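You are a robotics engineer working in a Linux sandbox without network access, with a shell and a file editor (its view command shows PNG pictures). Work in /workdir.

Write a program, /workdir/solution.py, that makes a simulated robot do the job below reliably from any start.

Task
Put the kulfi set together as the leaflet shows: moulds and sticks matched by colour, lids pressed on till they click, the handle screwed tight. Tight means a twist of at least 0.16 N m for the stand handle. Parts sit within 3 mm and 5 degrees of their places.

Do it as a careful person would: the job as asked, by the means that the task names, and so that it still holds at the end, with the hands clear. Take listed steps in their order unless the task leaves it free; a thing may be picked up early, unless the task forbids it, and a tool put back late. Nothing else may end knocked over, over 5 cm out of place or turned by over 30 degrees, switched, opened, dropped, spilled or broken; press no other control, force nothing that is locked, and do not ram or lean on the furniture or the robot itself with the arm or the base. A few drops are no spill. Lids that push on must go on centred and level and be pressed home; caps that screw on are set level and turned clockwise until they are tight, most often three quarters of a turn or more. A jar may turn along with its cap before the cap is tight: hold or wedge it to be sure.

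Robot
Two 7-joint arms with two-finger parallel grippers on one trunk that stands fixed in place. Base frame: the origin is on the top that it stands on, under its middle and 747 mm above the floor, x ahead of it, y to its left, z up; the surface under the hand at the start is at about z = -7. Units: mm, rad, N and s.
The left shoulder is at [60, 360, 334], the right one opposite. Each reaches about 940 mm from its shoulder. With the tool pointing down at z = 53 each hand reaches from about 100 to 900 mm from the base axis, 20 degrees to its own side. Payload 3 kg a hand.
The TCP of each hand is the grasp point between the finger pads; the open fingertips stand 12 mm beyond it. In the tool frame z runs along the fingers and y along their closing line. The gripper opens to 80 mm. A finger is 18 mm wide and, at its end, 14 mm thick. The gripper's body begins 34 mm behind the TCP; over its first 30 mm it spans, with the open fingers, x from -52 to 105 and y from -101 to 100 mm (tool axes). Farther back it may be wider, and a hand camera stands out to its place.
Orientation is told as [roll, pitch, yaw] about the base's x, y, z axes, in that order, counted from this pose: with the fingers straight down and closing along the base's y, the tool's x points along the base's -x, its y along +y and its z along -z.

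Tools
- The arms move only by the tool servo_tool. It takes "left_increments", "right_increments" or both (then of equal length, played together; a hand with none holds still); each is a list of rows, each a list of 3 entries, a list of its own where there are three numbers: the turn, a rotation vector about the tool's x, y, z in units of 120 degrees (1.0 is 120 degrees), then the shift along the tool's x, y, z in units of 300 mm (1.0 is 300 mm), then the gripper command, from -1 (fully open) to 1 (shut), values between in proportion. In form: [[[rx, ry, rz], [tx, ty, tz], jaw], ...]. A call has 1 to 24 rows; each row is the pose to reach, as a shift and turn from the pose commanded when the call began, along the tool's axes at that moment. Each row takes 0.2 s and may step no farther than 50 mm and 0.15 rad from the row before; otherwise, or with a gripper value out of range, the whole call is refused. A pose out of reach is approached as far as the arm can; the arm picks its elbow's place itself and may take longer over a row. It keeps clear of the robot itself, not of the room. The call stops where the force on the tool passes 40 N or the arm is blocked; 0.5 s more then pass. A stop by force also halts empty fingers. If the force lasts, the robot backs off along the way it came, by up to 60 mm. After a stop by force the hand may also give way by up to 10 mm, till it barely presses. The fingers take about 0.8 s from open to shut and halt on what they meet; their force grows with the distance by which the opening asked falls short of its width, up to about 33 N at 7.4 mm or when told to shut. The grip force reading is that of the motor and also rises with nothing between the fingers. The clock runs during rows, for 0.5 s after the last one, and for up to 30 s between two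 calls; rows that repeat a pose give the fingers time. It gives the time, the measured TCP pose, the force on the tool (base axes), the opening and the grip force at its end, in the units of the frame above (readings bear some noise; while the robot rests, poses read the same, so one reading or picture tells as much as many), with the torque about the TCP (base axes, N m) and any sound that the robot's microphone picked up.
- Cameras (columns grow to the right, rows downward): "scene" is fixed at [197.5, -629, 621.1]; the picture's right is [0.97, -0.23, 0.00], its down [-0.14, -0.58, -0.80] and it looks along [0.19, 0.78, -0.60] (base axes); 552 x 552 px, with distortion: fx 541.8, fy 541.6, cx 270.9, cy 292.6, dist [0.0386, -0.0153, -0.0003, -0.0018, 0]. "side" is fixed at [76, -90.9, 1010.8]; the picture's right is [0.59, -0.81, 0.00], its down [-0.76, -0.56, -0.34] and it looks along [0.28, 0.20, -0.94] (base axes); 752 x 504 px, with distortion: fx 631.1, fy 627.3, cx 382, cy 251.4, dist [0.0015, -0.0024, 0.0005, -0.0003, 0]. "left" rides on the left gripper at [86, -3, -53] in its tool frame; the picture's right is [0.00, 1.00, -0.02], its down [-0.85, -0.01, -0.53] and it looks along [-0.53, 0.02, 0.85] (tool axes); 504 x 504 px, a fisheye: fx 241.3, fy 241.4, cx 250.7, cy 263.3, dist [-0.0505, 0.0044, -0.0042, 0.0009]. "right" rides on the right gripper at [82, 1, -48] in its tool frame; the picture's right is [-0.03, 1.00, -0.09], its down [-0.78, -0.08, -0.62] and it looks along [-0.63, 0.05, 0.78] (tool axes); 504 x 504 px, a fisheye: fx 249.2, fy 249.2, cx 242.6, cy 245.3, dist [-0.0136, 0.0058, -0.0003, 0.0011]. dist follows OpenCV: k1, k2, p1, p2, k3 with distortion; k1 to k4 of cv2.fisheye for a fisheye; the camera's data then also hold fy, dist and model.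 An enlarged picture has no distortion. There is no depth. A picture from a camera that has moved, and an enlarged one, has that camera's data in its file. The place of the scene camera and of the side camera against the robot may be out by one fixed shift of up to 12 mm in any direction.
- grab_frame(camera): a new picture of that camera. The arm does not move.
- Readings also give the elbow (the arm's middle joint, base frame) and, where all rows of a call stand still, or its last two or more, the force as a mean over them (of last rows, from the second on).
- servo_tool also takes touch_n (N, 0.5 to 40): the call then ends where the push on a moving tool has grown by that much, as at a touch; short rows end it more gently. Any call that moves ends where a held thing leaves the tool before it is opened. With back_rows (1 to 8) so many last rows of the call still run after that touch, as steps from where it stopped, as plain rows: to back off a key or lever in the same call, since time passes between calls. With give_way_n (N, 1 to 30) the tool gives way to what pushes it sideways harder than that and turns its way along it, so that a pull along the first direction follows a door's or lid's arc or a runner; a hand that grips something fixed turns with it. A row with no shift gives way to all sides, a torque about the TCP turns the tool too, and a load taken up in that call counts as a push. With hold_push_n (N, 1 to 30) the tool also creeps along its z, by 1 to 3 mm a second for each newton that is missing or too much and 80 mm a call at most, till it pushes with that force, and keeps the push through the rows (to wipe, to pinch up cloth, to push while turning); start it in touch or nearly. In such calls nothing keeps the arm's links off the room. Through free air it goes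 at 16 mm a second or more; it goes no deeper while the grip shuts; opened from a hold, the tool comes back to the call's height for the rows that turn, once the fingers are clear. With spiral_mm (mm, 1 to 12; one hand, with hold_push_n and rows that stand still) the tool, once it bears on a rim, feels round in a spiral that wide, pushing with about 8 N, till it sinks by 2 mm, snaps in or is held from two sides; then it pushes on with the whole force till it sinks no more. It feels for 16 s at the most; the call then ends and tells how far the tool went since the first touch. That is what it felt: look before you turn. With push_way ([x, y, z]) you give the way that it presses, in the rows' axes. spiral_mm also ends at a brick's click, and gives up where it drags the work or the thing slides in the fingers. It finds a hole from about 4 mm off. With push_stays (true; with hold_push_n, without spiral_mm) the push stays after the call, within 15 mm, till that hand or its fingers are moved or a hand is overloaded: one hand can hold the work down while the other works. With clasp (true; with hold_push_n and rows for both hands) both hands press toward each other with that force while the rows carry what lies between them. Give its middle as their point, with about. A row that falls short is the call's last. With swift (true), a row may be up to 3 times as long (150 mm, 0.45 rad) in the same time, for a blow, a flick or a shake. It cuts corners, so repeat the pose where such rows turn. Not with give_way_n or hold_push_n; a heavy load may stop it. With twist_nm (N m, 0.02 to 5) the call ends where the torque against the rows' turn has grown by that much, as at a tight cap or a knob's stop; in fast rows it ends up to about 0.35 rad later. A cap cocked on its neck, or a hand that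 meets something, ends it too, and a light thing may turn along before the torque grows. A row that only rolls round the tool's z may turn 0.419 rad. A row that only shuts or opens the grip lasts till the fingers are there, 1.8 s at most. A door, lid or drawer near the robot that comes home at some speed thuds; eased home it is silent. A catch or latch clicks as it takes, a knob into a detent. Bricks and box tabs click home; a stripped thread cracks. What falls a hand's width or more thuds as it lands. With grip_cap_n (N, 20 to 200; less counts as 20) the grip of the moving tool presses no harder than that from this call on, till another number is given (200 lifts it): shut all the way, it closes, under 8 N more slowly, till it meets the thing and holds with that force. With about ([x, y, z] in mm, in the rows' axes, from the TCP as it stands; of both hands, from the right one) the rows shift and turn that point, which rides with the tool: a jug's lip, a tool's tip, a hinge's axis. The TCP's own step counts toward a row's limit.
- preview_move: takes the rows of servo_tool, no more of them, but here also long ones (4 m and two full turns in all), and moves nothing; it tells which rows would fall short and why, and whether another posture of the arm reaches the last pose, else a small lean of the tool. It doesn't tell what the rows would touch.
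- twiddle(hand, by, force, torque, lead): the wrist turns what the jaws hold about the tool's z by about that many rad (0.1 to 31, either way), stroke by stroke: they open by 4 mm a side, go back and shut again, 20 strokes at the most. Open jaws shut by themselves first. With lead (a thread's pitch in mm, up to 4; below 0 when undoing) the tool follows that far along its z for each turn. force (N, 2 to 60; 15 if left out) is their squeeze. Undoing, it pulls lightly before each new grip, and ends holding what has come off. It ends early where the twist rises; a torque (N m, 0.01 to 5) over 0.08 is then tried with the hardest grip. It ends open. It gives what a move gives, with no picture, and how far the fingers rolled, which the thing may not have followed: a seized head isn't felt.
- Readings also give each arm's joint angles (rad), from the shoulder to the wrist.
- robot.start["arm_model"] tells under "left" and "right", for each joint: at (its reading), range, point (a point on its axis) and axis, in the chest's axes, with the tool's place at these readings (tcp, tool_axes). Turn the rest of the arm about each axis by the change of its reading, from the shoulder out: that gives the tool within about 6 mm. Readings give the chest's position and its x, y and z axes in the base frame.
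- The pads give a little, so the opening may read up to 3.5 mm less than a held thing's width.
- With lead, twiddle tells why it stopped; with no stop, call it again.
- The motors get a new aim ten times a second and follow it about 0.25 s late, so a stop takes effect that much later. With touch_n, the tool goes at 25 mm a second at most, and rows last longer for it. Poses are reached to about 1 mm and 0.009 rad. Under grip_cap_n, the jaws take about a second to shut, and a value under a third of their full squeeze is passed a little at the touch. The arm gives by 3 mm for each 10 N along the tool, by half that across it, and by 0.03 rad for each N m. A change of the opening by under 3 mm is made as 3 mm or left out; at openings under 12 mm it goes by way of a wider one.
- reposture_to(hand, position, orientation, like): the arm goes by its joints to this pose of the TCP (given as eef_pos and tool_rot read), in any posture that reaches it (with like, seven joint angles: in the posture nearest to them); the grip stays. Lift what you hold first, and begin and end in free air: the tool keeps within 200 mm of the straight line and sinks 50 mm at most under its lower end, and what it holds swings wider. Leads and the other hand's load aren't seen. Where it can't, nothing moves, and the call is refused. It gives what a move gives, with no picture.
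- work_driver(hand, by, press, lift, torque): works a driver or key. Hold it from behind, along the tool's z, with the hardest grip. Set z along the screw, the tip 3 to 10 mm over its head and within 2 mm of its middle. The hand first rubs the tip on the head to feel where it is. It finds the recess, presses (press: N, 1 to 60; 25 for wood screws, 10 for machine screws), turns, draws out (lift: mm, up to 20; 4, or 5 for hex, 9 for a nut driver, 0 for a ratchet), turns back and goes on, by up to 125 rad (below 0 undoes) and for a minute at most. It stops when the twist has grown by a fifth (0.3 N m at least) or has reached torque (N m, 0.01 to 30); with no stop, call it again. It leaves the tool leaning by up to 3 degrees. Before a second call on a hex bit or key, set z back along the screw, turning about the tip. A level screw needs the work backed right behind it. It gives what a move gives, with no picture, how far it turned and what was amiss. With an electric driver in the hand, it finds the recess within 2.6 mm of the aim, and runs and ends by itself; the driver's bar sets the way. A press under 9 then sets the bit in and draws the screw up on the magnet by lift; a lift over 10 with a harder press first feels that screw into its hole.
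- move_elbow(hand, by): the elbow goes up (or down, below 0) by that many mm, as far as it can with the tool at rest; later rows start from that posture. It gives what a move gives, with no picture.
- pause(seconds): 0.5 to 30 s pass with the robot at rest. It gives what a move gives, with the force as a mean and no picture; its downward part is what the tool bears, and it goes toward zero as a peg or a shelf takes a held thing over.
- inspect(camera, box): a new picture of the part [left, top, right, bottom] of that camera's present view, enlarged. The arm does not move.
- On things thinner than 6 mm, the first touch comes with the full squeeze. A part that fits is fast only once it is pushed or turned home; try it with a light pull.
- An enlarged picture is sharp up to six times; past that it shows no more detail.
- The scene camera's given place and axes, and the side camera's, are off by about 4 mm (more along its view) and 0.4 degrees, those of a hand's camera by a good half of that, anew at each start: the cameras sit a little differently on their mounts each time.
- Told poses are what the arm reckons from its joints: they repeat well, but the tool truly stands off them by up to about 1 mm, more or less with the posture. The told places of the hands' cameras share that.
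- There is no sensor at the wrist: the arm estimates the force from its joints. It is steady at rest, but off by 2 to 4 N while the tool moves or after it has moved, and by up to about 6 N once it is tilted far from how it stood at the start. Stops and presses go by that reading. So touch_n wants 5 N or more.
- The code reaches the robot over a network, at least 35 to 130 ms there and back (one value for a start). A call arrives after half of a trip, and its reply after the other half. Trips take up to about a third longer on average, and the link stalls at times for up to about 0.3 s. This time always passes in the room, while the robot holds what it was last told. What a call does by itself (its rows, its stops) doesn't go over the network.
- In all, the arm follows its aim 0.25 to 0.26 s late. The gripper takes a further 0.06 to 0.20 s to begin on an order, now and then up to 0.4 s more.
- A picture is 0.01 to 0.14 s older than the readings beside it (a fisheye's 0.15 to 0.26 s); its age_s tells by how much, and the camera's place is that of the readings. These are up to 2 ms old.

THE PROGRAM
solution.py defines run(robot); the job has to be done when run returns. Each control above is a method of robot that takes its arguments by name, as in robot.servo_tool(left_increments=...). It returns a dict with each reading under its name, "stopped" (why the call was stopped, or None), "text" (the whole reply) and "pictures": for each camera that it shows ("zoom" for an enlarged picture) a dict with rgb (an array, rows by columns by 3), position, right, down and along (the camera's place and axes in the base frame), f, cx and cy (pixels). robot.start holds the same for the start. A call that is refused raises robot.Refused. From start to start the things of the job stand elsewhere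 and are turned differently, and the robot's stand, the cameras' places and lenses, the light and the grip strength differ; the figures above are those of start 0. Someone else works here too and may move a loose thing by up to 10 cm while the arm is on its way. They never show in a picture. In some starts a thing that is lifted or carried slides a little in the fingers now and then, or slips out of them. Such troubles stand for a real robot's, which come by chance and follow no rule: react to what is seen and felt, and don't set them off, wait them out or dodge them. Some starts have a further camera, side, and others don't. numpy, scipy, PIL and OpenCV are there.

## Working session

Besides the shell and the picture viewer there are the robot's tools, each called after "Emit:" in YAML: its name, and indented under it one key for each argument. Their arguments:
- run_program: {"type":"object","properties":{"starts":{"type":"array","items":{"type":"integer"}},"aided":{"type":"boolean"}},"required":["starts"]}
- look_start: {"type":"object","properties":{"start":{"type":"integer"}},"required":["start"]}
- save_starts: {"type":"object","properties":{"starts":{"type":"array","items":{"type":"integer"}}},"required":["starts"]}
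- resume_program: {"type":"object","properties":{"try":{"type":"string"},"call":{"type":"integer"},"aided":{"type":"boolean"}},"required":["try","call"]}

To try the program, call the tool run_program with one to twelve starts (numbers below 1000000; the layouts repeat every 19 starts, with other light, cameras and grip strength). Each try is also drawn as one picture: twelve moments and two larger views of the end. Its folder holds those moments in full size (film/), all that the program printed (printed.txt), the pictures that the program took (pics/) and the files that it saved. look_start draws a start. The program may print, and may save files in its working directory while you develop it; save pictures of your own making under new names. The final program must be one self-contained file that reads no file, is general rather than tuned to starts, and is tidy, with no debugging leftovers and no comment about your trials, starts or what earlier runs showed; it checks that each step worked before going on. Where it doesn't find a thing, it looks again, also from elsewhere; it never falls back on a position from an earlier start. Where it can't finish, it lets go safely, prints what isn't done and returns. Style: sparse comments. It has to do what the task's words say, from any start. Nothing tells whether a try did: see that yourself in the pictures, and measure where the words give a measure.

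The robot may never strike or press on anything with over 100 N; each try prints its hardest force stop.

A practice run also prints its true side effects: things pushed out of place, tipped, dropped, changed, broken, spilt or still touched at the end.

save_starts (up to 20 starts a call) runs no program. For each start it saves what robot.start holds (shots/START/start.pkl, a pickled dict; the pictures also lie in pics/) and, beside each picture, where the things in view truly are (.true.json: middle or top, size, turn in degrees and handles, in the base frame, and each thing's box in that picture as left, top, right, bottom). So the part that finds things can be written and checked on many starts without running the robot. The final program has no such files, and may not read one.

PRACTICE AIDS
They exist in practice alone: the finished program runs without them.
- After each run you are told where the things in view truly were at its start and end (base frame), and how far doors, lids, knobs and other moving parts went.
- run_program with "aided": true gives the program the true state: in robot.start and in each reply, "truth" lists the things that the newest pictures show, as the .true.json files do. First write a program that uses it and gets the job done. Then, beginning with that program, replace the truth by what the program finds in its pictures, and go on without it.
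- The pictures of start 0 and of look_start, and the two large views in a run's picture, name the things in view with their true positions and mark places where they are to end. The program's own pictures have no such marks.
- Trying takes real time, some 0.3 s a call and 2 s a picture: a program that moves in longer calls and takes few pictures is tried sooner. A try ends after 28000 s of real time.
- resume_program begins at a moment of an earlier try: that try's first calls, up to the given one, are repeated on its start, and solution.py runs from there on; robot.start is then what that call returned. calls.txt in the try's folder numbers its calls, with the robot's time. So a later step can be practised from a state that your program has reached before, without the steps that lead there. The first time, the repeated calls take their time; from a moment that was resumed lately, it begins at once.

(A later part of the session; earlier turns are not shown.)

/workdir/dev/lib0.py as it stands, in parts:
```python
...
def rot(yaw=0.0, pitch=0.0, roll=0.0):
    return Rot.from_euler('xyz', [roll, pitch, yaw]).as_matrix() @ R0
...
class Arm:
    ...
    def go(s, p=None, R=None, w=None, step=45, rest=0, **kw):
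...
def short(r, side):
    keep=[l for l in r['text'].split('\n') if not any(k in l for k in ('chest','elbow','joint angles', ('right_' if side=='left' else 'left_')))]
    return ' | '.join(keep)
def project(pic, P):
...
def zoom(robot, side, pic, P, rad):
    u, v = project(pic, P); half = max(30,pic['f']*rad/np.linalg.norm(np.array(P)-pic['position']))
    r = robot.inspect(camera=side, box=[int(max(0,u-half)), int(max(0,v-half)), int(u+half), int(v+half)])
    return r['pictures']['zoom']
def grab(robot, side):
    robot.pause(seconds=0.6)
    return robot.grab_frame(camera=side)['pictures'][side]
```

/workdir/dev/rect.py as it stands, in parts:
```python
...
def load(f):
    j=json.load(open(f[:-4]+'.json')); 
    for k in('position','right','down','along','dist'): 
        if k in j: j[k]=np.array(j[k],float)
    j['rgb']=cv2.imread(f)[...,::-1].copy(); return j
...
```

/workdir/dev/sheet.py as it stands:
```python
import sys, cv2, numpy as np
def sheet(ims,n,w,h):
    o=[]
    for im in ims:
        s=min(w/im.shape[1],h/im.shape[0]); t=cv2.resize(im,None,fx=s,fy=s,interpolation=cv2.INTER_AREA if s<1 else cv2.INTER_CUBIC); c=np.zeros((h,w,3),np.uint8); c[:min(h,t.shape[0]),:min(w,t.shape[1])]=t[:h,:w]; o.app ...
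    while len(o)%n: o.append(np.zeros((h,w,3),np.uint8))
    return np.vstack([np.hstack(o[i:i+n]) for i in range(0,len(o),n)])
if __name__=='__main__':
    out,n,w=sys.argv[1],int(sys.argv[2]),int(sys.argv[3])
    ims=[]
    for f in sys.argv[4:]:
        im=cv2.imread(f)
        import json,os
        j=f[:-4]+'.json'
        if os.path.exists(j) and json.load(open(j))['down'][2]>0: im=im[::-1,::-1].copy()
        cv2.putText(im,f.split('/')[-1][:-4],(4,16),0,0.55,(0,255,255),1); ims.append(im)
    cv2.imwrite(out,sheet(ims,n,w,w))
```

View /workdir/my/a.png

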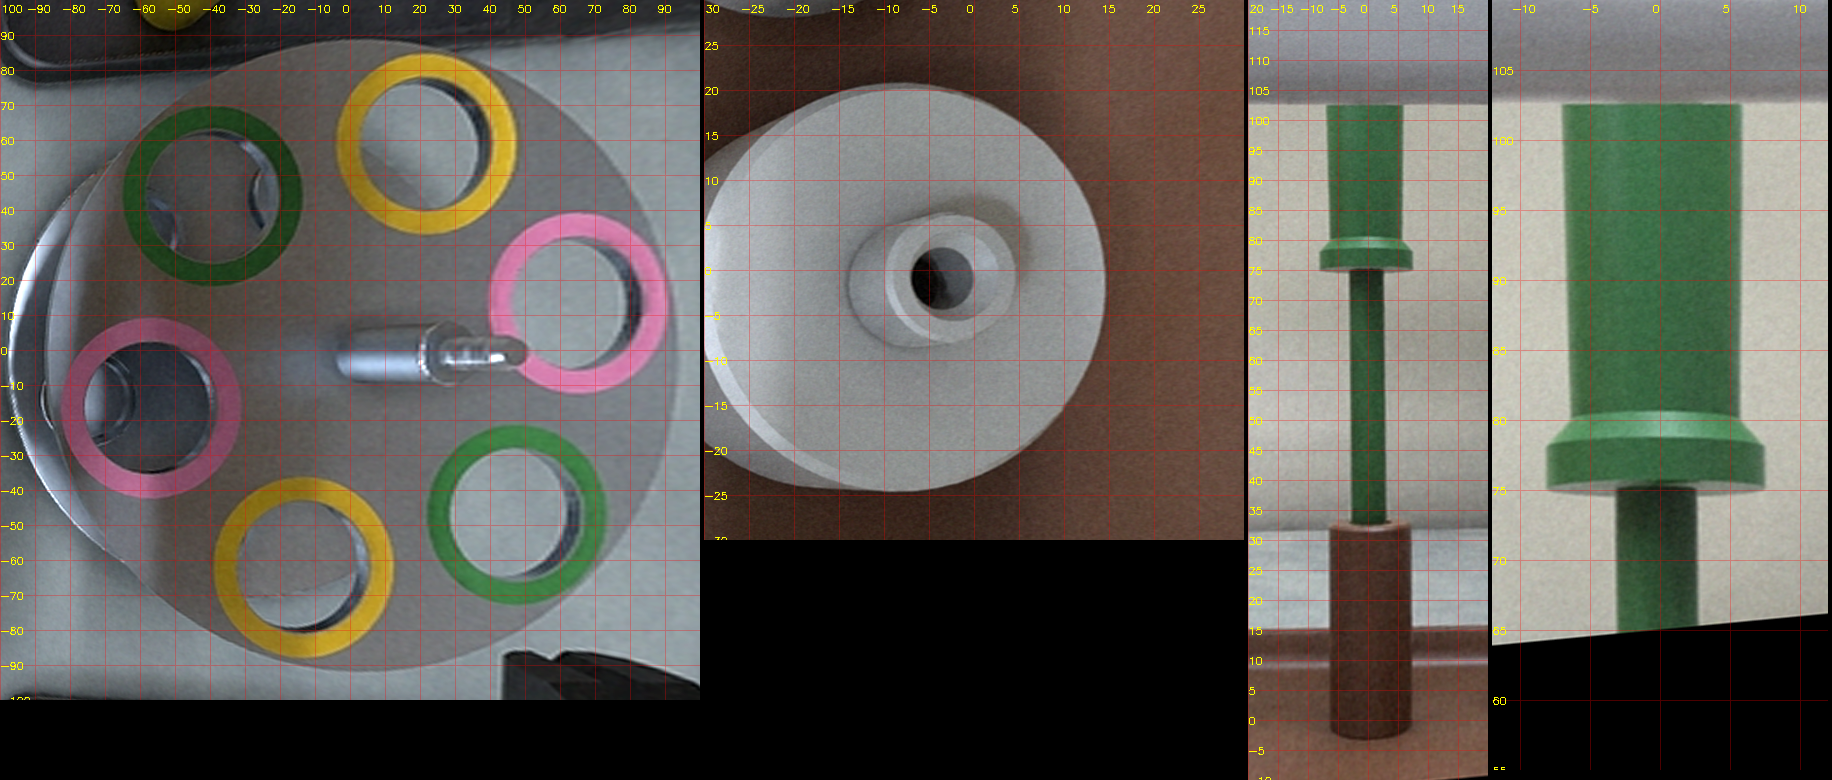

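```bash
cd /workdir && python3 - <<'EOF'
s=open('dev/lib0.py').read()
s=s.replace("('chest','elbow','joint angles',","('chest','elbow','joint angles','joints allow','moment','tool_rot',").replace("return ' | '.join(keep)","return ' | '.join(keep).replace(side+'_','').replace('; the commanded pose now lies on the row\\'s line, as far along as the tool got','')")
open('dev/lib0.py','w').write(s)
EOF
cat dev/lib0.py > solution.py; cat >> solution.py <<'EOF'
def tr(robot,name):
    return [(t['centre'],t['foot_top_z'],t['tilt']) for t in robot.grab_frame(camera='scene')['truth'] if name in t['name']]
D=np.radians
def run(robot):
    L, R = Arm(robot, 'left'), Arm(robot, 'right')
    L.go(L.p+[0,0,70]); L.go([412,418,220],rot(0,D(25)),w=56); L.go([412,418,73]); r=L.go(w=0); print(short(r,'left'))
    L.go([412,418,260]); T=np.array([359.2,186.2,0])
    L.go(T+[0,0,260],rot(D(-37.5),D(25))); L.go(T+[0,0,135],rest=3)
    pic=grab(robot,'left'); zoom(robot,'left',pic,T+[0,0,85],70)
    r=L.go(T+[0,0,65],step=4,touch_n=6); print(short(r,'left'))
    L.go(w=50); L.go(L.p+[0,0,140]); print(tr(robot,'pink kulfi mould'))
    L.go([480,330,220],rot(D(-130),D(-35))); r=L.go([480,330,110]); print(short(r,'left'))
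    pl=grab(robot,'left'); zoom(robot,'left',pl,T+[0,0,45],55)
    R.go([330,-60,150]); R.go([347,-88,80],rot(),w=30); R.go([347,-88,30]); r=R.go([347,-88,15],step=2,touch_n=5); print(short(r,'right'))
    R.go([347,-88,R.p[2]+0.5]); r=R.go(w=0,rest=6); print(short(r,'right'))
    R.go([347,-88,230]); R.go(T+[0,0,230],rot(D(43))); R.go(T+[0,0,140],rest=3)
    pic=grab(robot,'right'); zoom(robot,'right',pic,T+[0,0,105],50)
    R.go(T+[0,0,110],rest=3); zoom(robot,'left',pl,T+[0,0,85],30)
    r=R.go(T+[0,0,85],step=1,touch_n=6); print(short(r,'right')); zoom(robot,'left',pl,T+[0,0,85],30)
    for f in (10,20,30):
        r=R.go(rest=8,hold_push_n=f); print(short(r,'right'))
    zoom(robot,'left',pl,T+[0,0,85],30)
    R.go(w=30); R.go(T+[0,0,140],rest=3); zoom(robot,'right',pic,T+[0,0,85],30); R.go(T+[0,0,230]); print(tr(robot,'lid'))
    R.go([459,-8,230],rot(D(86))); R.go([459,-8,98]); r=R.go(w=0,rest=6); print(short(r,'right'))
    R.go([459,-8,280]); R.go(T+[0,0,280],rot(D(43))); R.go(T+[0,0,200],rest=3)
    pic=grab(robot,'right'); zoom(robot,'right',pic,T+[0,0,150],60); zoom(robot,'left',pl,T+[0,0,85],30)
    r=R.go(T+[0,0,105],step=4.5,touch_n=6); print(short(r,'right')); zoom(robot,'left',pl,T+[0,0,100],40)
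    R.go(w=30); R.go(T+[0,0,230]); print(tr(robot,'pink kulfi stick')); zoom(robot,'left',pl,T+[0,0,105],30)
EOF
```

```text
(no output)
```

Emit:
resume_program:
  try: "runs/005_start0"
  call: 22
  aided: true

```text
start 0: the program ran to its end; ended at 230 s after 60 calls; force stops 0; side effects: none; picture: runs/007_start0/film.png
truly, at the start (base frame, mm): kulfi stand middle [300.0, 173.0, 35.0], turned -106.0 degrees; yellow kulfi mould middle [272.0, 309.0, 38.0], turned -29.0 degrees; yellow kulfi stick middle [455.0, -49.0, 53.0], turned -94.0 degrees; green kulfi mould middle [385.0, 516.0, 38.0], turned 75.0 degrees; green kulfi stick middle [451.0, -135.0, 53.0], turned -94.0 degrees; pink kulfi mould middle [252.0, 530.0, 38.0], turned -145.0 degrees; pink kulfi stick middle [459.0, -8.0, 53.0], turned -94.0 degrees; yellow kulfi mould middle [263.0, 432.0, 38.0], turned -12.0 degrees; yellow kulfi stick middle [448.0, -175.0, 53.0], turned -94.0 degrees; green kulfi mould middle [361.0, 348.0, 38.0], turned -81.0 degrees; green kulfi stick middle [445.0, -219.0, 53.0], turned -94.0 degrees; pink kulfi mould middle [412.0, 418.0, 38.0], turned 82.0 degrees; pink kulfi stick middle [454.0, -91.0, 53.0], turned -94.0 degrees; stand handle middle [465.0, 389.0, 43.0], turned 29.0 degrees; mould lid middle [347.0, -88.0, 5.0], turned -54.0 degrees; mould lid middle [260.0, -33.0, 5.0], turned -8.0 degrees
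truly, at the end (base frame, mm): kulfi stand middle [299.0, 173.0, 35.0], turned -107.0 degrees; yellow kulfi mould middle [272.0, 309.0, 38.0], turned -29.0 degrees; yellow kulfi stick middle [455.0, -49.0, 53.0], turned -94.0 degrees; green kulfi mould middle [385.0, 516.0, 38.0], turned 75.0 degrees; green kulfi stick middle [451.0, -135.0, 53.0], turned -94.0 degrees; pink kulfi mould middle [252.0, 530.0, 38.0], turned -145.0 degrees; pink kulfi stick middle [360.0, 187.0, 73.0], turned -141.0 degrees; yellow kulfi mould middle [263.0, 432.0, 38.0], turned -12.0 degrees; yellow kulfi stick middle [448.0, -175.0, 53.0], turned -94.0 degrees; green kulfi mould middle [361.0, 348.0, 38.0], turned -81.0 degrees; green kulfi stick middle [444.0, -219.0, 53.0], turned -94.0 degrees; pink kulfi mould middle [360.0, 187.0, 41.0], turned 44.0 degrees; pink kulfi stick middle [454.0, -91.0, 53.0], turned -94.0 degrees; stand handle middle [299.0, 173.0, 111.0], turned -100.0 degrees; mould lid middle [360.0, 187.0, 82.0], turned -11.0 degrees; mould lid middle [260.0, -33.0, 5.0], turned -8.0 degrees
time: 157.9 | eef_pos: [412.3, 417.8, 72.9] | contact_force: [-2.1, -0.5, -0.5] | mean force: [-2.0, -0.35, -0.7] | width: 40.0 | gripper_force: 33.3
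time: 168.3 | eef_pos: [359.4, 186.1, 76.4] | contact_force: [-0.8, 0.0, 0.1] | width: 40.0 | gripper_force: 33.0 | stopped in row 17 (left hand): the force on the tool changed by as much as was asked
[([252.0, 530.0, 38.0], [-3.0, 79.0], 0), ([359.0, 186.0, 41.0], [0.0, 82.0], 0)]
time: 175.2 | eef_pos: [480.5, 330.1, 108.8] | contact_force: [-1.0, -2.9, -0.6] | width: 49.9 | gripper_force: 0.0
time: 183.4 | eef_pos: [347.2, -87.9, 20.4] | contact_force: [0.1, -0.7, 0.9] | width: 29.8 | gripper_force: 0.0 | stopped in row 7 (right hand): the force on the tool changed by as much as was asked
time: 186.5 | eef_pos: [347.1, -88.0, 21.3] | contact_force: [-1.1, -0.1, 0.4] | mean force: [-0.8, -0.51, 0.53] | width: 13.3 | gripper_force: 33.6
time: 198.1 | eef_pos: [358.9, 186.7, 99.6] | contact_force: [0.4, 0.6, 1.4] | width: 13.3 | gripper_force: 33.1 | stopped in row 15 (right hand): the force on the tool changed by as much as was asked
time: 200.5 | eef_pos: [359.3, 187.0, 99.2] | contact_force: [0.1, 0.5, 9.7] | mean force: [0.29, 0.34, 8.86] | width: 13.3 | gripper_force: 32.3
time: 202.9 | eef_pos: [359.7, 188.3, 97.8] | contact_force: [-0.3, -1.0, 19.9] | mean force: [-0.29, -1.36, 18.84] | width: 13.3 | gripper_force: 33.1 | heard: snap
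time: 205.2 | eef_pos: [360.1, 188.4, 97.3] | contact_force: [-2.5, -4.8, 30.8] | mean force: [-1.95, -4.31, 29.21] | width: 13.3 | gripper_force: 32.8
[([360.0, 187.0, 82.0], [74.0, 91.0], 0), ([260.0, -33.0, 5.0], [-4.0, 14.0], 0)]
time: 216.7 | eef_pos: [458.4, -10.0, 85.2] | contact_force: [1.2, -0.2, -0.4] | mean force: [0.97, -0.39, -0.3] | width: 13.6 | gripper_force: 33.1
time: 227.7 | eef_pos: [358.3, 184.6, 104.2] | contact_force: [0.6, 0.2, 1.8] | width: 13.6 | gripper_force: 32.9 | stopped in row 21 (right hand): the force on the tool changed by as much as was asked
[([360.0, 187.0, 73.0], [16.0, 130.0], 0), ([454.0, -91.0, 53.0], [-4.0, 111.0], 1)]
```

```bash
cd /workdir; P=runs/007_start0/pics; python3 dev/sheet.py my/a.png 4 440 $P/*zoom.png
```

```text
(no output)
```

View /workdir/my/a.png

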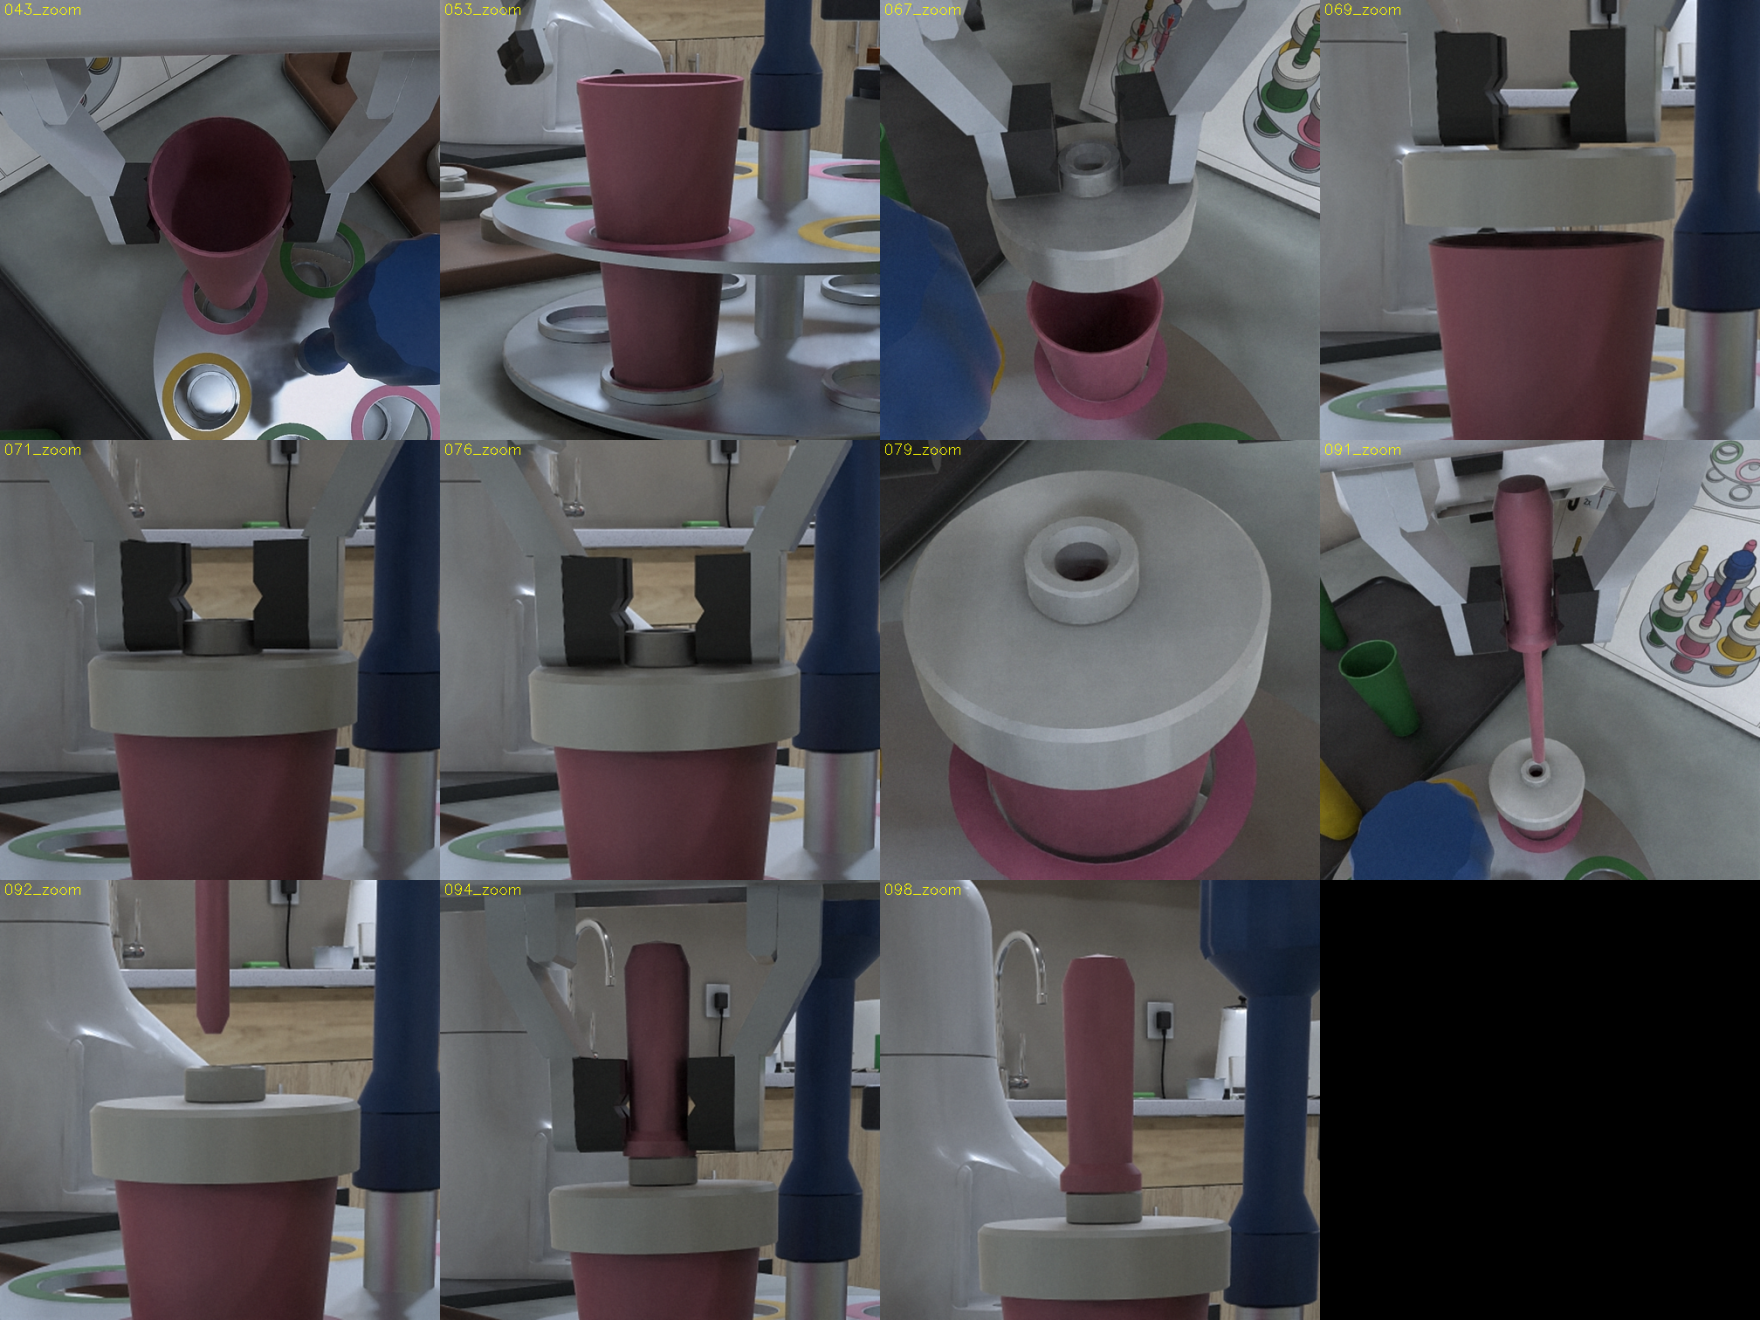

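```bash
cd /workdir
cat dev/lib0.py > solution.py; cat >> solution.py <<'EOF'
def run(robot):
    L, R = Arm(robot, 'left'), Arm(robot, 'right')
    out=[]
    L.go([420,480,260],rot(0,0.35)); R.go([420,-400,260],rot(0,0.35))
    for A,ys in ((L,(480,300,120)),(R,(-400,-230,-60))):
        for y in ys:
            r=A.go([420,y,260],rest=3)
            out.append((A.side,A.p,A.R,r,robot.grab_frame(camera=A.side)['pictures'][A.side]))
        if A is L: A.go([420,480,260])
    pickle.dump((robot.start,out),open('survey.pkl','wb'))
EOF
```

```text
(no output)
```

Emit:
run_program:
  starts: [0,2,5,6,10,12,13,17]
  aided: true

```text
start 0: the program ran to its end; ended at 19 s after 15 calls; force stops 0; side effects: none; picture: runs/008_start0/film.png
truly, at the start (base frame, mm): kulfi stand middle [300.0, 173.0, 35.0], turned -106.0 degrees; yellow kulfi mould middle [272.0, 309.0, 38.0], turned -29.0 degrees; yellow kulfi stick middle [455.0, -49.0, 53.0], turned -94.0 degrees; green kulfi mould middle [385.0, 516.0, 38.0], turned 75.0 degrees; green kulfi stick middle [451.0, -135.0, 53.0], turned -94.0 degrees; pink kulfi mould middle [252.0, 530.0, 38.0], turned -145.0 degrees; pink kulfi stick middle [459.0, -8.0, 53.0], turned -94.0 degrees; yellow kulfi mould middle [263.0, 432.0, 38.0], turned -12.0 degrees; yellow kulfi stick middle [448.0, -175.0, 53.0], turned -94.0 degrees; green kulfi mould middle [361.0, 348.0, 38.0], turned -81.0 degrees; green kulfi stick middle [445.0, -219.0, 53.0], turned -94.0 degrees; pink kulfi mould middle [412.0, 418.0, 38.0], turned 82.0 degrees; pink kulfi stick middle [454.0, -91.0, 53.0], turned -94.0 degrees; stand handle middle [465.0, 389.0, 43.0], turned 29.0 degrees; mould lid middle [347.0, -88.0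, 5.0], turned -54.0 degrees; mould lid middle [260.0, -33.0, 5.0], turned -8.0 degrees
truly, at the end (base frame, mm): kulfi stand middle [300.0, 173.0, 35.0], turned -106.0 degrees; yellow kulfi mould middle [272.0, 309.0, 38.0], turned -29.0 degrees; yellow kulfi stick middle [455.0, -49.0, 53.0], turned -94.0 degrees; green kulfi mould middle [385.0, 516.0, 38.0], turned 75.0 degrees; green kulfi stick middle [451.0, -135.0, 53.0], turned -94.0 degrees; pink kulfi mould middle [252.0, 530.0, 38.0], turned -145.0 degrees; pink kulfi stick middle [459.0, -8.0, 53.0], turned -94.0 degrees; yellow kulfi mould middle [263.0, 432.0, 38.0], turned -12.0 degrees; yellow kulfi stick middle [448.0, -175.0, 53.0], turned -94.0 degrees; green kulfi mould middle [361.0, 348.0, 38.0], turned -81.0 degrees; green kulfi stick middle [445.0, -219.0, 53.0], turned -94.0 degrees; pink kulfi mould middle [412.0, 418.0, 38.0], turned 82.0 degrees; pink kulfi stick middle [454.0, -91.0, 53.0], turned -94.0 degrees; stand handle middle [465.0, 389.0, 43.0], turned 29.0 degrees; mould lid middle [347.0, -88.0, 5.0], turned -54.0 degrees; mould lid middle [260.0, -33.0, 5.0], turned -8.0 degrees

start 2: the program ran to its end; ended at 19 s after 15 calls; force stops 0; side effects: none; picture: runs/008_start2/film.png
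truly, at the start (base frame, mm): kulfi stand middle [389.0, 212.0, 46.0], turned -69.0 degrees; yellow kulfi mould middle [406.0, 463.0, 48.0], turned -60.0 degrees; yellow kulfi stick middle [446.0, -23.0, 66.0], turned -89.0 degrees; green kulfi mould middle [310.0, 484.0, 48.0], turned -74.0 degrees; green kulfi stick middle [448.0, -117.0, 66.0], turned -89.0 degrees; pink kulfi mould middle [277.0, 568.0, 48.0], turned -70.0 degrees; pink kulfi stick middle [445.0, 24.0, 66.0], turned -89.0 degrees; yellow kulfi mould middle [315.0, 391.0, 48.0], turned -79.0 degrees; yellow kulfi stick middle [449.0, -165.0, 66.0], turned -89.0 degrees; green kulfi mould middle [378.0, 579.0, 48.0], turned -92.0 degrees; green kulfi stick middle [450.0, -212.0, 66.0], turned -89.0 degrees; pink kulfi mould middle [380.0, 376.0, 48.0], turned -131.0 degrees; pink kulfi stick middle [447.0, -70.0, 66.0], turned -89.0 degrees; stand handle middle [485.0, 441.0, 54.0], turned -81.0 degrees; mould lid middle [326.0, -91.0, 13.0], turned -115.0 degrees; mould lid middle [235.0, -7.0, 13.0], turned 151.0 degrees
truly, at the end (base frame, mm): kulfi stand middle [389.0, 212.0, 46.0], turned -69.0 degrees; yellow kulfi mould middle [406.0, 463.0, 48.0], turned -60.0 degrees; yellow kulfi stick middle [446.0, -23.0, 66.0], turned -89.0 degrees; green kulfi mould middle [310.0, 484.0, 48.0], turned -74.0 degrees; green kulfi stick middle [448.0, -117.0, 66.0], turned -89.0 degrees; pink kulfi mould middle [277.0, 568.0, 48.0], turned -70.0 degrees; pink kulfi stick middle [445.0, 24.0, 66.0], turned -89.0 degrees; yellow kulfi mould middle [315.0, 391.0, 48.0], turned -79.0 degrees; yellow kulfi stick middle [449.0, -165.0, 66.0], turned -89.0 degrees; green kulfi mould middle [378.0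, 579.0, 48.0], turned -92.0 degrees; green kulfi stick middle [450.0, -212.0, 66.0], turned -89.0 degrees; pink kulfi mould middle [380.0, 376.0, 48.0], turned -131.0 degrees; pink kulfi stick middle [447.0, -70.0, 66.0], turned -89.0 degrees; stand handle middle [485.0, 441.0, 54.0], turned -81.0 degrees; mould lid middle [326.0, -91.0, 13.0], turned -115.0 degrees; mould lid middle [235.0, -7.0, 13.0], turned 151.0 degrees

start 5: the program ran to its end; ended at 18 s after 15 calls; force stops 0; side effects: none; picture: runs/008_start5/film.png
truly, at the start (base frame, mm): kulfi stand middle [344.0, 122.0, 41.0], turned -79.0 degrees; yellow kulfi mould middle [200.0, 494.0, 44.0], turned -131.0 degrees; yellow kulfi stick middle [437.0, -87.0, 59.0], turned -91.0 degrees; green kulfi mould middle [333.0, 401.0, 44.0], turned 39.0 degrees; green kulfi stick middle [439.0, -171.0, 59.0], turned -91.0 degrees; pink kulfi mould middle [236.0, 395.0, 44.0], turned -34.0 degrees; pink kulfi stick middle [438.0, -46.0, 59.0], turned -91.0 degrees; yellow kulfi mould middle [317.0, 308.0, 44.0], turned 80.0 degrees; yellow kulfi stick middle [436.0, -212.0, 59.0], turned -91.0 degrees; green kulfi mould middle [289.0, 470.0, 44.0], turned -45.0 degrees; green kulfi stick middle [436.0, -255.0, 59.0], turned -91.0 degrees; pink kulfi mould middle [226.0, 287.0, 44.0], turned 78.0 degrees; pink kulfi stick middle [438.0, -128.0, 59.0], turned -91.0 degrees; stand handle middle [394.0, 371.0, 49.0], turned -118.0 degrees; mould lid middle [361.0, -163.0, 12.0], turned 86.0 degrees; mould lid middle [263.0, -40.0, 12.0], turned -12.0 degrees
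truly, at the end (base frame, mm): kulfi stand middle [344.0, 122.0, 41.0], turned -79.0 degrees; yellow kulfi mould middle [200.0, 494.0, 44.0], turned -131.0 degrees; yellow kulfi stick middle [437.0, -87.0, 59.0], turned -91.0 degrees; green kulfi mould middle [333.0, 401.0, 44.0], turned 39.0 degrees; green kulfi stick middle [439.0, -171.0, 59.0], turned -91.0 degrees; pink kulfi mould middle [236.0, 395.0, 44.0], turned -34.0 degrees; pink kulfi stick middle [438.0, -46.0, 59.0], turned -91.0 degrees; yellow kulfi mould middle [317.0, 308.0, 44.0], turned 80.0 degrees; yellow kulfi stick middle [436.0, -212.0, 59.0], turned -91.0 degrees; green kulfi mould middle [289.0, 470.0, 44.0], turned -45.0 degrees; green kulfi stick middle [436.0, -255.0, 59.0], turned -91.0 degrees; pink kulfi mould middle [226.0, 287.0, 44.0], turned 78.0 degrees; pink kulfi stick middle [438.0, -128.0, 59.0], turned -91.0 degrees; stand handle middle [394.0, 371.0, 49.0], turned -118.0 degrees; mould lid middle [361.0, -163.0, 12.0], turned 86.0 degrees; mould lid middle [263.0, -40.0, 12.0], turned -12.0 degrees

start 6: the program ran to its end; ended at 18 s after 15 calls; force stops 0; side effects: none; picture: runs/008_start6/film.png
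truly, at the start (base frame, mm): kulfi stand middle [358.0, -22.0, 37.0], turned -97.0 degrees; yellow kulfi mould middle [274.0, -391.0, 40.0], turned 89.0 degrees; yellow kulfi stick middle [464.0, 355.0, 58.0], turned -86.0 degrees; green kulfi mould middle [342.0, -410.0, 40.0], turned 87.0 degrees; green kulfi stick middle [470.0, 262.0, 58.0], turned -86.0 degrees; pink kulfi mould middle [297.0, -217.0, 40.0], turned 127.0 degrees; pink kulfi stick middle [460.0, 402.0, 58.0], turned -86.0 degrees; yellow kulfi mould middle [362.0, -193.0, 40.0], turned -107.0 degrees; yellow kulfi stick middle [473.0, 215.0, 58.0], turned -86.0 degrees; green kulfi mould middle [258.0, -327.0, 40.0], turned -10.0 degrees; green kulfi stick middle [477.0, 168.0, 58.0], turned -86.0 degrees; pink kulfi mould middle [330.0, -278.0, 40.0], turned -117.0 degrees; pink kulfi stick middle [467.0, 308.0, 58.0], turned -86.0 degrees; stand handle middle [455.0, -342.0, 45.0], turned -118.0 degrees; mould lid middle [377.0, 276.0, 4.0], turned -3.0 degrees; mould lid middle [249.0, 353.0, 4.0], turned -169.0 degrees
truly, at the end (base frame, mm): kulfi stand middle [358.0, -22.0, 37.0], turned -97.0 degrees; yellow kulfi mould middle [274.0, -391.0, 40.0], turned 89.0 degrees; yellow kulfi stick middle [464.0, 355.0, 58.0], turned -86.0 degrees; green kulfi mould middle [342.0, -410.0, 40.0], turned 87.0 degrees; green kulfi stick middle [470.0, 262.0, 58.0], turned -86.0 degrees; pink kulfi mould middle [297.0, -217.0, 40.0], turned 127.0 degrees; pink kulfi stick middle [460.0, 402.0, 58.0], turned -86.0 degrees; yellow kulfi mould middle [362.0, -193.0, 40.0], turned -107.0 degrees; yellow kulfi stick middle [473.0, 215.0, 58.0], turned -86.0 degrees; green kulfi mould middle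 [258.0, -327.0, 40.0], turned -10.0 degrees; green kulfi stick middle [477.0, 168.0, 58.0], turned -86.0 degrees; pink kulfi mould middle [330.0, -278.0, 40.0], turned -117.0 degrees; pink kulfi stick middle [467.0, 308.0, 58.0], turned -86.0 degrees; stand handle middle [455.0, -342.0, 45.0], turned -118.0 degrees; mould lid middle [377.0, 276.0, 4.0], turned -3.0 degrees; mould lid middle [249.0, 353.0, 4.0], turned -169.0 degrees

start 10: the program ran to its end; ended at 18 s after 15 calls; force stops 0; side effects: none; picture: runs/008_start10/film.png
truly, at the start (base frame, mm): kulfi stand middle [319.0, 206.0, 42.0], turned -100.0 degrees; yellow kulfi mould middle [218.0, 426.0, 45.0], turned -51.0 degrees; yellow kulfi stick middle [461.0, 3.0, 63.0], turned -88.0 degrees; green kulfi mould middle [240.0, 594.0, 45.0], turned 37.0 degrees; green kulfi stick middle [464.0, -92.0, 63.0], turned -88.0 degrees; pink kulfi mould middle [310.0, 519.0, 45.0], turned 117.0 degrees; pink kulfi stick middle [459.0, 50.0, 63.0], turned -88.0 degrees; yellow kulfi mould middle [297.0, 449.0, 45.0], turned -11.0 degrees; yellow kulfi stick middle [466.0, -139.0, 63.0], turned -88.0 degrees; green kulfi mould middle [219.0, 529.0, 45.0], turned 75.0 degrees; green kulfi stick middle [468.0, -186.0, 63.0], turned -88.0 degrees; pink kulfi mould middle [326.0, 592.0, 45.0], turned -72.0 degrees; pink kulfi stick middle [462.0, -44.0, 63.0], turned -88.0 degrees; stand handle middle [411.0, 473.0, 50.0], turned -106.0 degrees; mould lid middle [329.0, -63.0, 9.0], turned 37.0 degrees; mould lid middle [239.0, 2.0, 9.0], turned 152.0 degrees
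truly, at the end (base frame, mm): kulfi stand middle [319.0, 206.0, 42.0], turned -100.0 degrees; yellow kulfi mould middle [218.0, 426.0, 45.0], turned -51.0 degrees; yellow kulfi stick middle [461.0, 3.0, 63.0], turned -88.0 degrees; green kulfi mould middle [240.0, 594.0, 45.0], turned 37.0 degrees; green kulfi stick middle [464.0, -92.0, 63.0], turned -88.0 degrees; pink kulfi mould middle [310.0, 519.0, 45.0], turned 117.0 degrees; pink kulfi stick middle [459.0, 50.0, 63.0], turned -88.0 degrees; yellow kulfi mould middle [297.0, 449.0, 45.0], turned -11.0 degrees; yellow kulfi stick middle [466.0, -139.0, 63.0], turned -88.0 degrees; green kulfi mould middle [219.0, 529.0, 45.0], turned 75.0 degrees; green kulfi stick middle [468.0, -186.0, 63.0], turned -88.0 degrees; pink kulfi mould middle [326.0, 592.0, 45.0], turned -72.0 degrees; pink kulfi stick middle [462.0, -44.0, 63.0], turned -88.0 degrees; stand handle middle [411.0, 473.0, 50.0], turned -106.0 degrees; mould lid middle [329.0, -63.0, 9.0], turned 37.0 degrees; mould lid middle [239.0, 2.0, 9.0], turned 152.0 degrees

start 12: the program ran to its end; ended at 19 s after 15 calls; force stops 0; side effects: none; picture: runs/008_start12/film.png
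truly, at the start (base frame, mm): kulfi stand middle [386.0, 130.0, 34.0], turned -89.0 degrees; yellow kulfi mould middle [371.0, -29.0, 37.0], turned 92.0 degrees; yellow kulfi stick middle [539.0, 465.0, 52.0], turned -100.0 degrees; green kulfi mould middle [368.0, -218.0, 37.0], turned 99.0 degrees; green kulfi stick middle [525.0, 385.0, 52.0], turned -100.0 degrees; pink kulfi mould middle [276.0, -210.0, 37.0], turned 48.0 degrees; pink kulfi stick middle [546.0, 506.0, 52.0], turned -100.0 degrees; yellow kulfi mould middle [289.0, -37.0, 37.0], turned -145.0 degrees; yellow kulfi stick middle [519.0, 344.0, 52.0], turned -100.0 degrees; green kulfi mould middle [345.0, -136.0, 37.0], turned -163.0 degrees; green kulfi stick middle [512.0, 304.0, 52.0], turned -100.0 degrees; pink kulfi mould middle [283.0, -136.0, 37.0], turned -43.0 degrees; pink kulfi stick middle [533.0, 424.0, 52.0], turned -100.0 degrees; stand handle middle [432.0, -182.0, 42.0], turned -148.0 degrees; mould lid middle [439.0, 401.0, 5.0], turned -38.0 degrees; mould lid middle [377.0, 519.0, 5.0], turned -109.0 degrees
truly, at the end (base frame, mm): kulfi stand middle [386.0, 130.0, 34.0], turned -89.0 degrees; yellow kulfi mould middle [371.0, -29.0, 37.0], turned 92.0 degrees; yellow kulfi stick middle [539.0, 465.0, 52.0], turned -100.0 degrees; green kulfi mould middle [368.0, -218.0, 37.0], turned 99.0 degrees; green kulfi stick middle [525.0, 385.0, 52.0], turned -100.0 degrees; pink kulfi mould middle [276.0, -210.0, 37.0], turned 48.0 degrees; pink kulfi stick middle [546.0, 506.0, 52.0], turned -100.0 degrees; yellow kulfi mould middle [289.0, -37.0, 37.0], turned -145.0 degrees; yellow kulfi stick middle [519.0, 344.0, 52.0], turned -100.0 degrees; green kulfi mould middle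 [345.0, -136.0, 37.0], turned -163.0 degrees; green kulfi stick middle [512.0, 304.0, 52.0], turned -100.0 degrees; pink kulfi mould middle [283.0, -136.0, 37.0], turned -43.0 degrees; pink kulfi stick middle [533.0, 424.0, 52.0], turned -100.0 degrees; stand handle middle [432.0, -182.0, 42.0], turned -148.0 degrees; mould lid middle [439.0, 401.0, 5.0], turned -38.0 degrees; mould lid middle [377.0, 519.0, 5.0], turned -109.0 degrees

start 13: the program ran to its end; ended at 20 s after 15 calls; force stops 0; side effects: none; picture: runs/008_start13/film.png
truly, at the start (base frame, mm): kulfi stand middle [313.0, 197.0, 39.0], turned -79.0 degrees; yellow kulfi mould middle [312.0, 465.0, 42.0], turned 65.0 degrees; yellow kulfi stick middle [459.0, -6.0, 60.0], turned -84.0 degrees; green kulfi mould middle [232.0, 471.0, 42.0], turned 11.0 degrees; green kulfi stick middle [468.0, -99.0, 60.0], turned -84.0 degrees; pink kulfi mould middle [214.0, 390.0, 42.0], turned -171.0 degrees; pink kulfi stick middle [454.0, 41.0, 60.0], turned -84.0 degrees; yellow kulfi mould middle [303.0, 389.0, 42.0], turned -49.0 degrees; yellow kulfi stick middle [472.0, -146.0, 60.0], turned -84.0 degrees; green kulfi mould middle [217.0, 572.0, 42.0], turned -19.0 degrees; green kulfi stick middle [477.0, -192.0, 60.0], turned -84.0 degrees; pink kulfi mould middle [284.0, 564.0, 42.0], turned 116.0 degrees; pink kulfi stick middle [463.0, -52.0, 60.0], turned -84.0 degrees; stand handle middle [411.0, 466.0, 48.0], turned 132.0 degrees; mould lid middle [379.0, -76.0, 7.0], turned 51.0 degrees; mould lid middle [252.0, 16.0, 7.0], turned -73.0 degrees
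truly, at the end (base frame, mm): kulfi stand middle [313.0, 197.0, 39.0], turned -79.0 degrees; yellow kulfi mould middle [312.0, 465.0, 42.0], turned 65.0 degrees; yellow kulfi stick middle [459.0, -6.0, 60.0], turned -84.0 degrees; green kulfi mould middle [232.0, 471.0, 42.0], turned 11.0 degrees; green kulfi stick middle [468.0, -99.0, 60.0], turned -84.0 degrees; pink kulfi mould middle [214.0, 390.0, 42.0], turned -171.0 degrees; pink kulfi stick middle [454.0, 41.0, 60.0], turned -84.0 degrees; yellow kulfi mould middle [303.0, 389.0, 42.0], turned -49.0 degrees; yellow kulfi stick middle [472.0, -146.0, 60.0], turned -84.0 degrees; green kulfi mould middle [217.0, 572.0, 42.0], turned -19.0 degrees; green kulfi stick middle [477.0, -192.0, 60.0], turned -84.0 degrees; pink kulfi mould middle [284.0, 564.0, 42.0], turned 116.0 degrees; pink kulfi stick middle [463.0, -52.0, 60.0], turned -84.0 degrees; stand handle middle [411.0, 466.0, 48.0], turned 132.0 degrees; mould lid middle [379.0, -76.0, 7.0], turned 51.0 degrees; mould lid middle [252.0, 16.0, 7.0], turned -73.0 degrees

start 17: the program ran to its end; ended at 18 s after 15 calls; force stops 3, the hardest at 163 N; side effects: none; picture: runs/008_start17/film.png
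truly, at the start (base frame, mm): kulfi stand middle [304.0, -117.0, 34.0], turned 75.0 degrees; yellow kulfi mould middle [291.0, -273.0, 37.0], turned 159.0 degrees; yellow kulfi stick middle [462.0, 229.0, 53.0], turned -90.0 degrees; green kulfi mould middle [364.0, -300.0, 37.0], turned -153.0 degrees; green kulfi stick middle [463.0, 144.0, 53.0], turned -90.0 degrees; pink kulfi mould middle [257.0, -437.0, 37.0], turned 64.0 degrees; pink kulfi stick middle [461.0, 271.0, 53.0], turned -90.0 degrees; yellow kulfi mould middle [263.0, -349.0, 37.0], turned 47.0 degrees; yellow kulfi stick middle [462.0, 103.0, 53.0], turned -90.0 degrees; green kulfi mould middle [352.0, -448.0, 37.0], turned 122.0 degrees; green kulfi stick middle [462.0, 61.0, 53.0], turned -90.0 degrees; pink kulfi mould middle [349.0, -394.0, 37.0], turned 42.0 degrees; pink kulfi stick middle [463.0, 187.0, 53.0], turned -90.0 degrees; stand handle middle [425.0, -399.0, 42.0], turned 139.0 degrees; mould lid middle [409.0, 157.0, 5.0], turned -69.0 degrees; mould lid middle [280.0, 234.0, 5.0], turned 114.0 degrees
truly, at the end (base frame, mm): kulfi stand middle [304.0, -117.0, 34.0], turned 75.0 degrees; yellow kulfi mould middle [291.0, -273.0, 37.0], turned 159.0 degrees; yellow kulfi stick middle [462.0, 229.0, 53.0], turned -90.0 degrees; green kulfi mould middle [364.0, -300.0, 37.0], turned -153.0 degrees; green kulfi stick middle [463.0, 144.0, 53.0], turned -90.0 degrees; pink kulfi mould middle [257.0, -437.0, 37.0], turned 64.0 degrees; pink kulfi stick middle [461.0, 271.0, 53.0], turned -90.0 degrees; yellow kulfi mould middle [263.0, -349.0, 37.0], turned 47.0 degrees; yellow kulfi stick middle [462.0, 103.0, 53.0], turned -90.0 degrees; green kulfi mould middle [352.0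, -448.0, 37.0], turned 122.0 degrees; green kulfi stick middle [462.0, 61.0, 53.0], turned -90.0 degrees; pink kulfi mould middle [349.0, -394.0, 37.0], turned 42.0 degrees; pink kulfi stick middle [463.0, 187.0, 53.0], turned -90.0 degrees; stand handle middle [425.0, -399.0, 42.0], turned 139.0 degrees; mould lid middle [409.0, 157.0, 5.0], turned -69.0 degrees; mould lid middle [280.0, 234.0, 5.0], turned 114.0 degrees
```

```bash
cd /workdir; python3 - <<'EOF'
import sys; sys.path.insert(0,'dev')
import pickle, cv2, numpy as np
from sheet import sheet
ims=[]
for s in (17,6,10):
    st,out=pickle.load(open(f'runs/008_start{s}/survey.pkl','rb'))
    for i in (0,2,4): ims.append(out[i][4]['rgb'][::-1,::-1,::-1].copy())
    ims.append(cv2.imread(f'shots/{s}/pics/000_left.png')[::-1,::-1].copy())
    if s==17:
        for o in out[:3]: print(o[3]['stopped'],o[3]['left_eef_pos'],o[3]['left_elbow'],o[3]['left_contact_force'])
cv2.imwrite('my/a.png',sheet(ims,4,420,420))
EOF
```

```text
stopped in row 2 (left hand): the force on the tool passed its limit at 52 N (the readings are from after the stop); the commanded pose is now the measured one [430.4, 429.9, 275.5] [49.9, 368.1, 659.9] [-0.1, -4.0, -0.4]
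None [420.3, 299.2, 261.5] [48.1, 356.1, 659.9] [0.8, -0.7, -0.9]
None [421.4, 119.1, 263.6] [97.8, 325.8, 657.0] [0.5, 0.5, -0.6]
```

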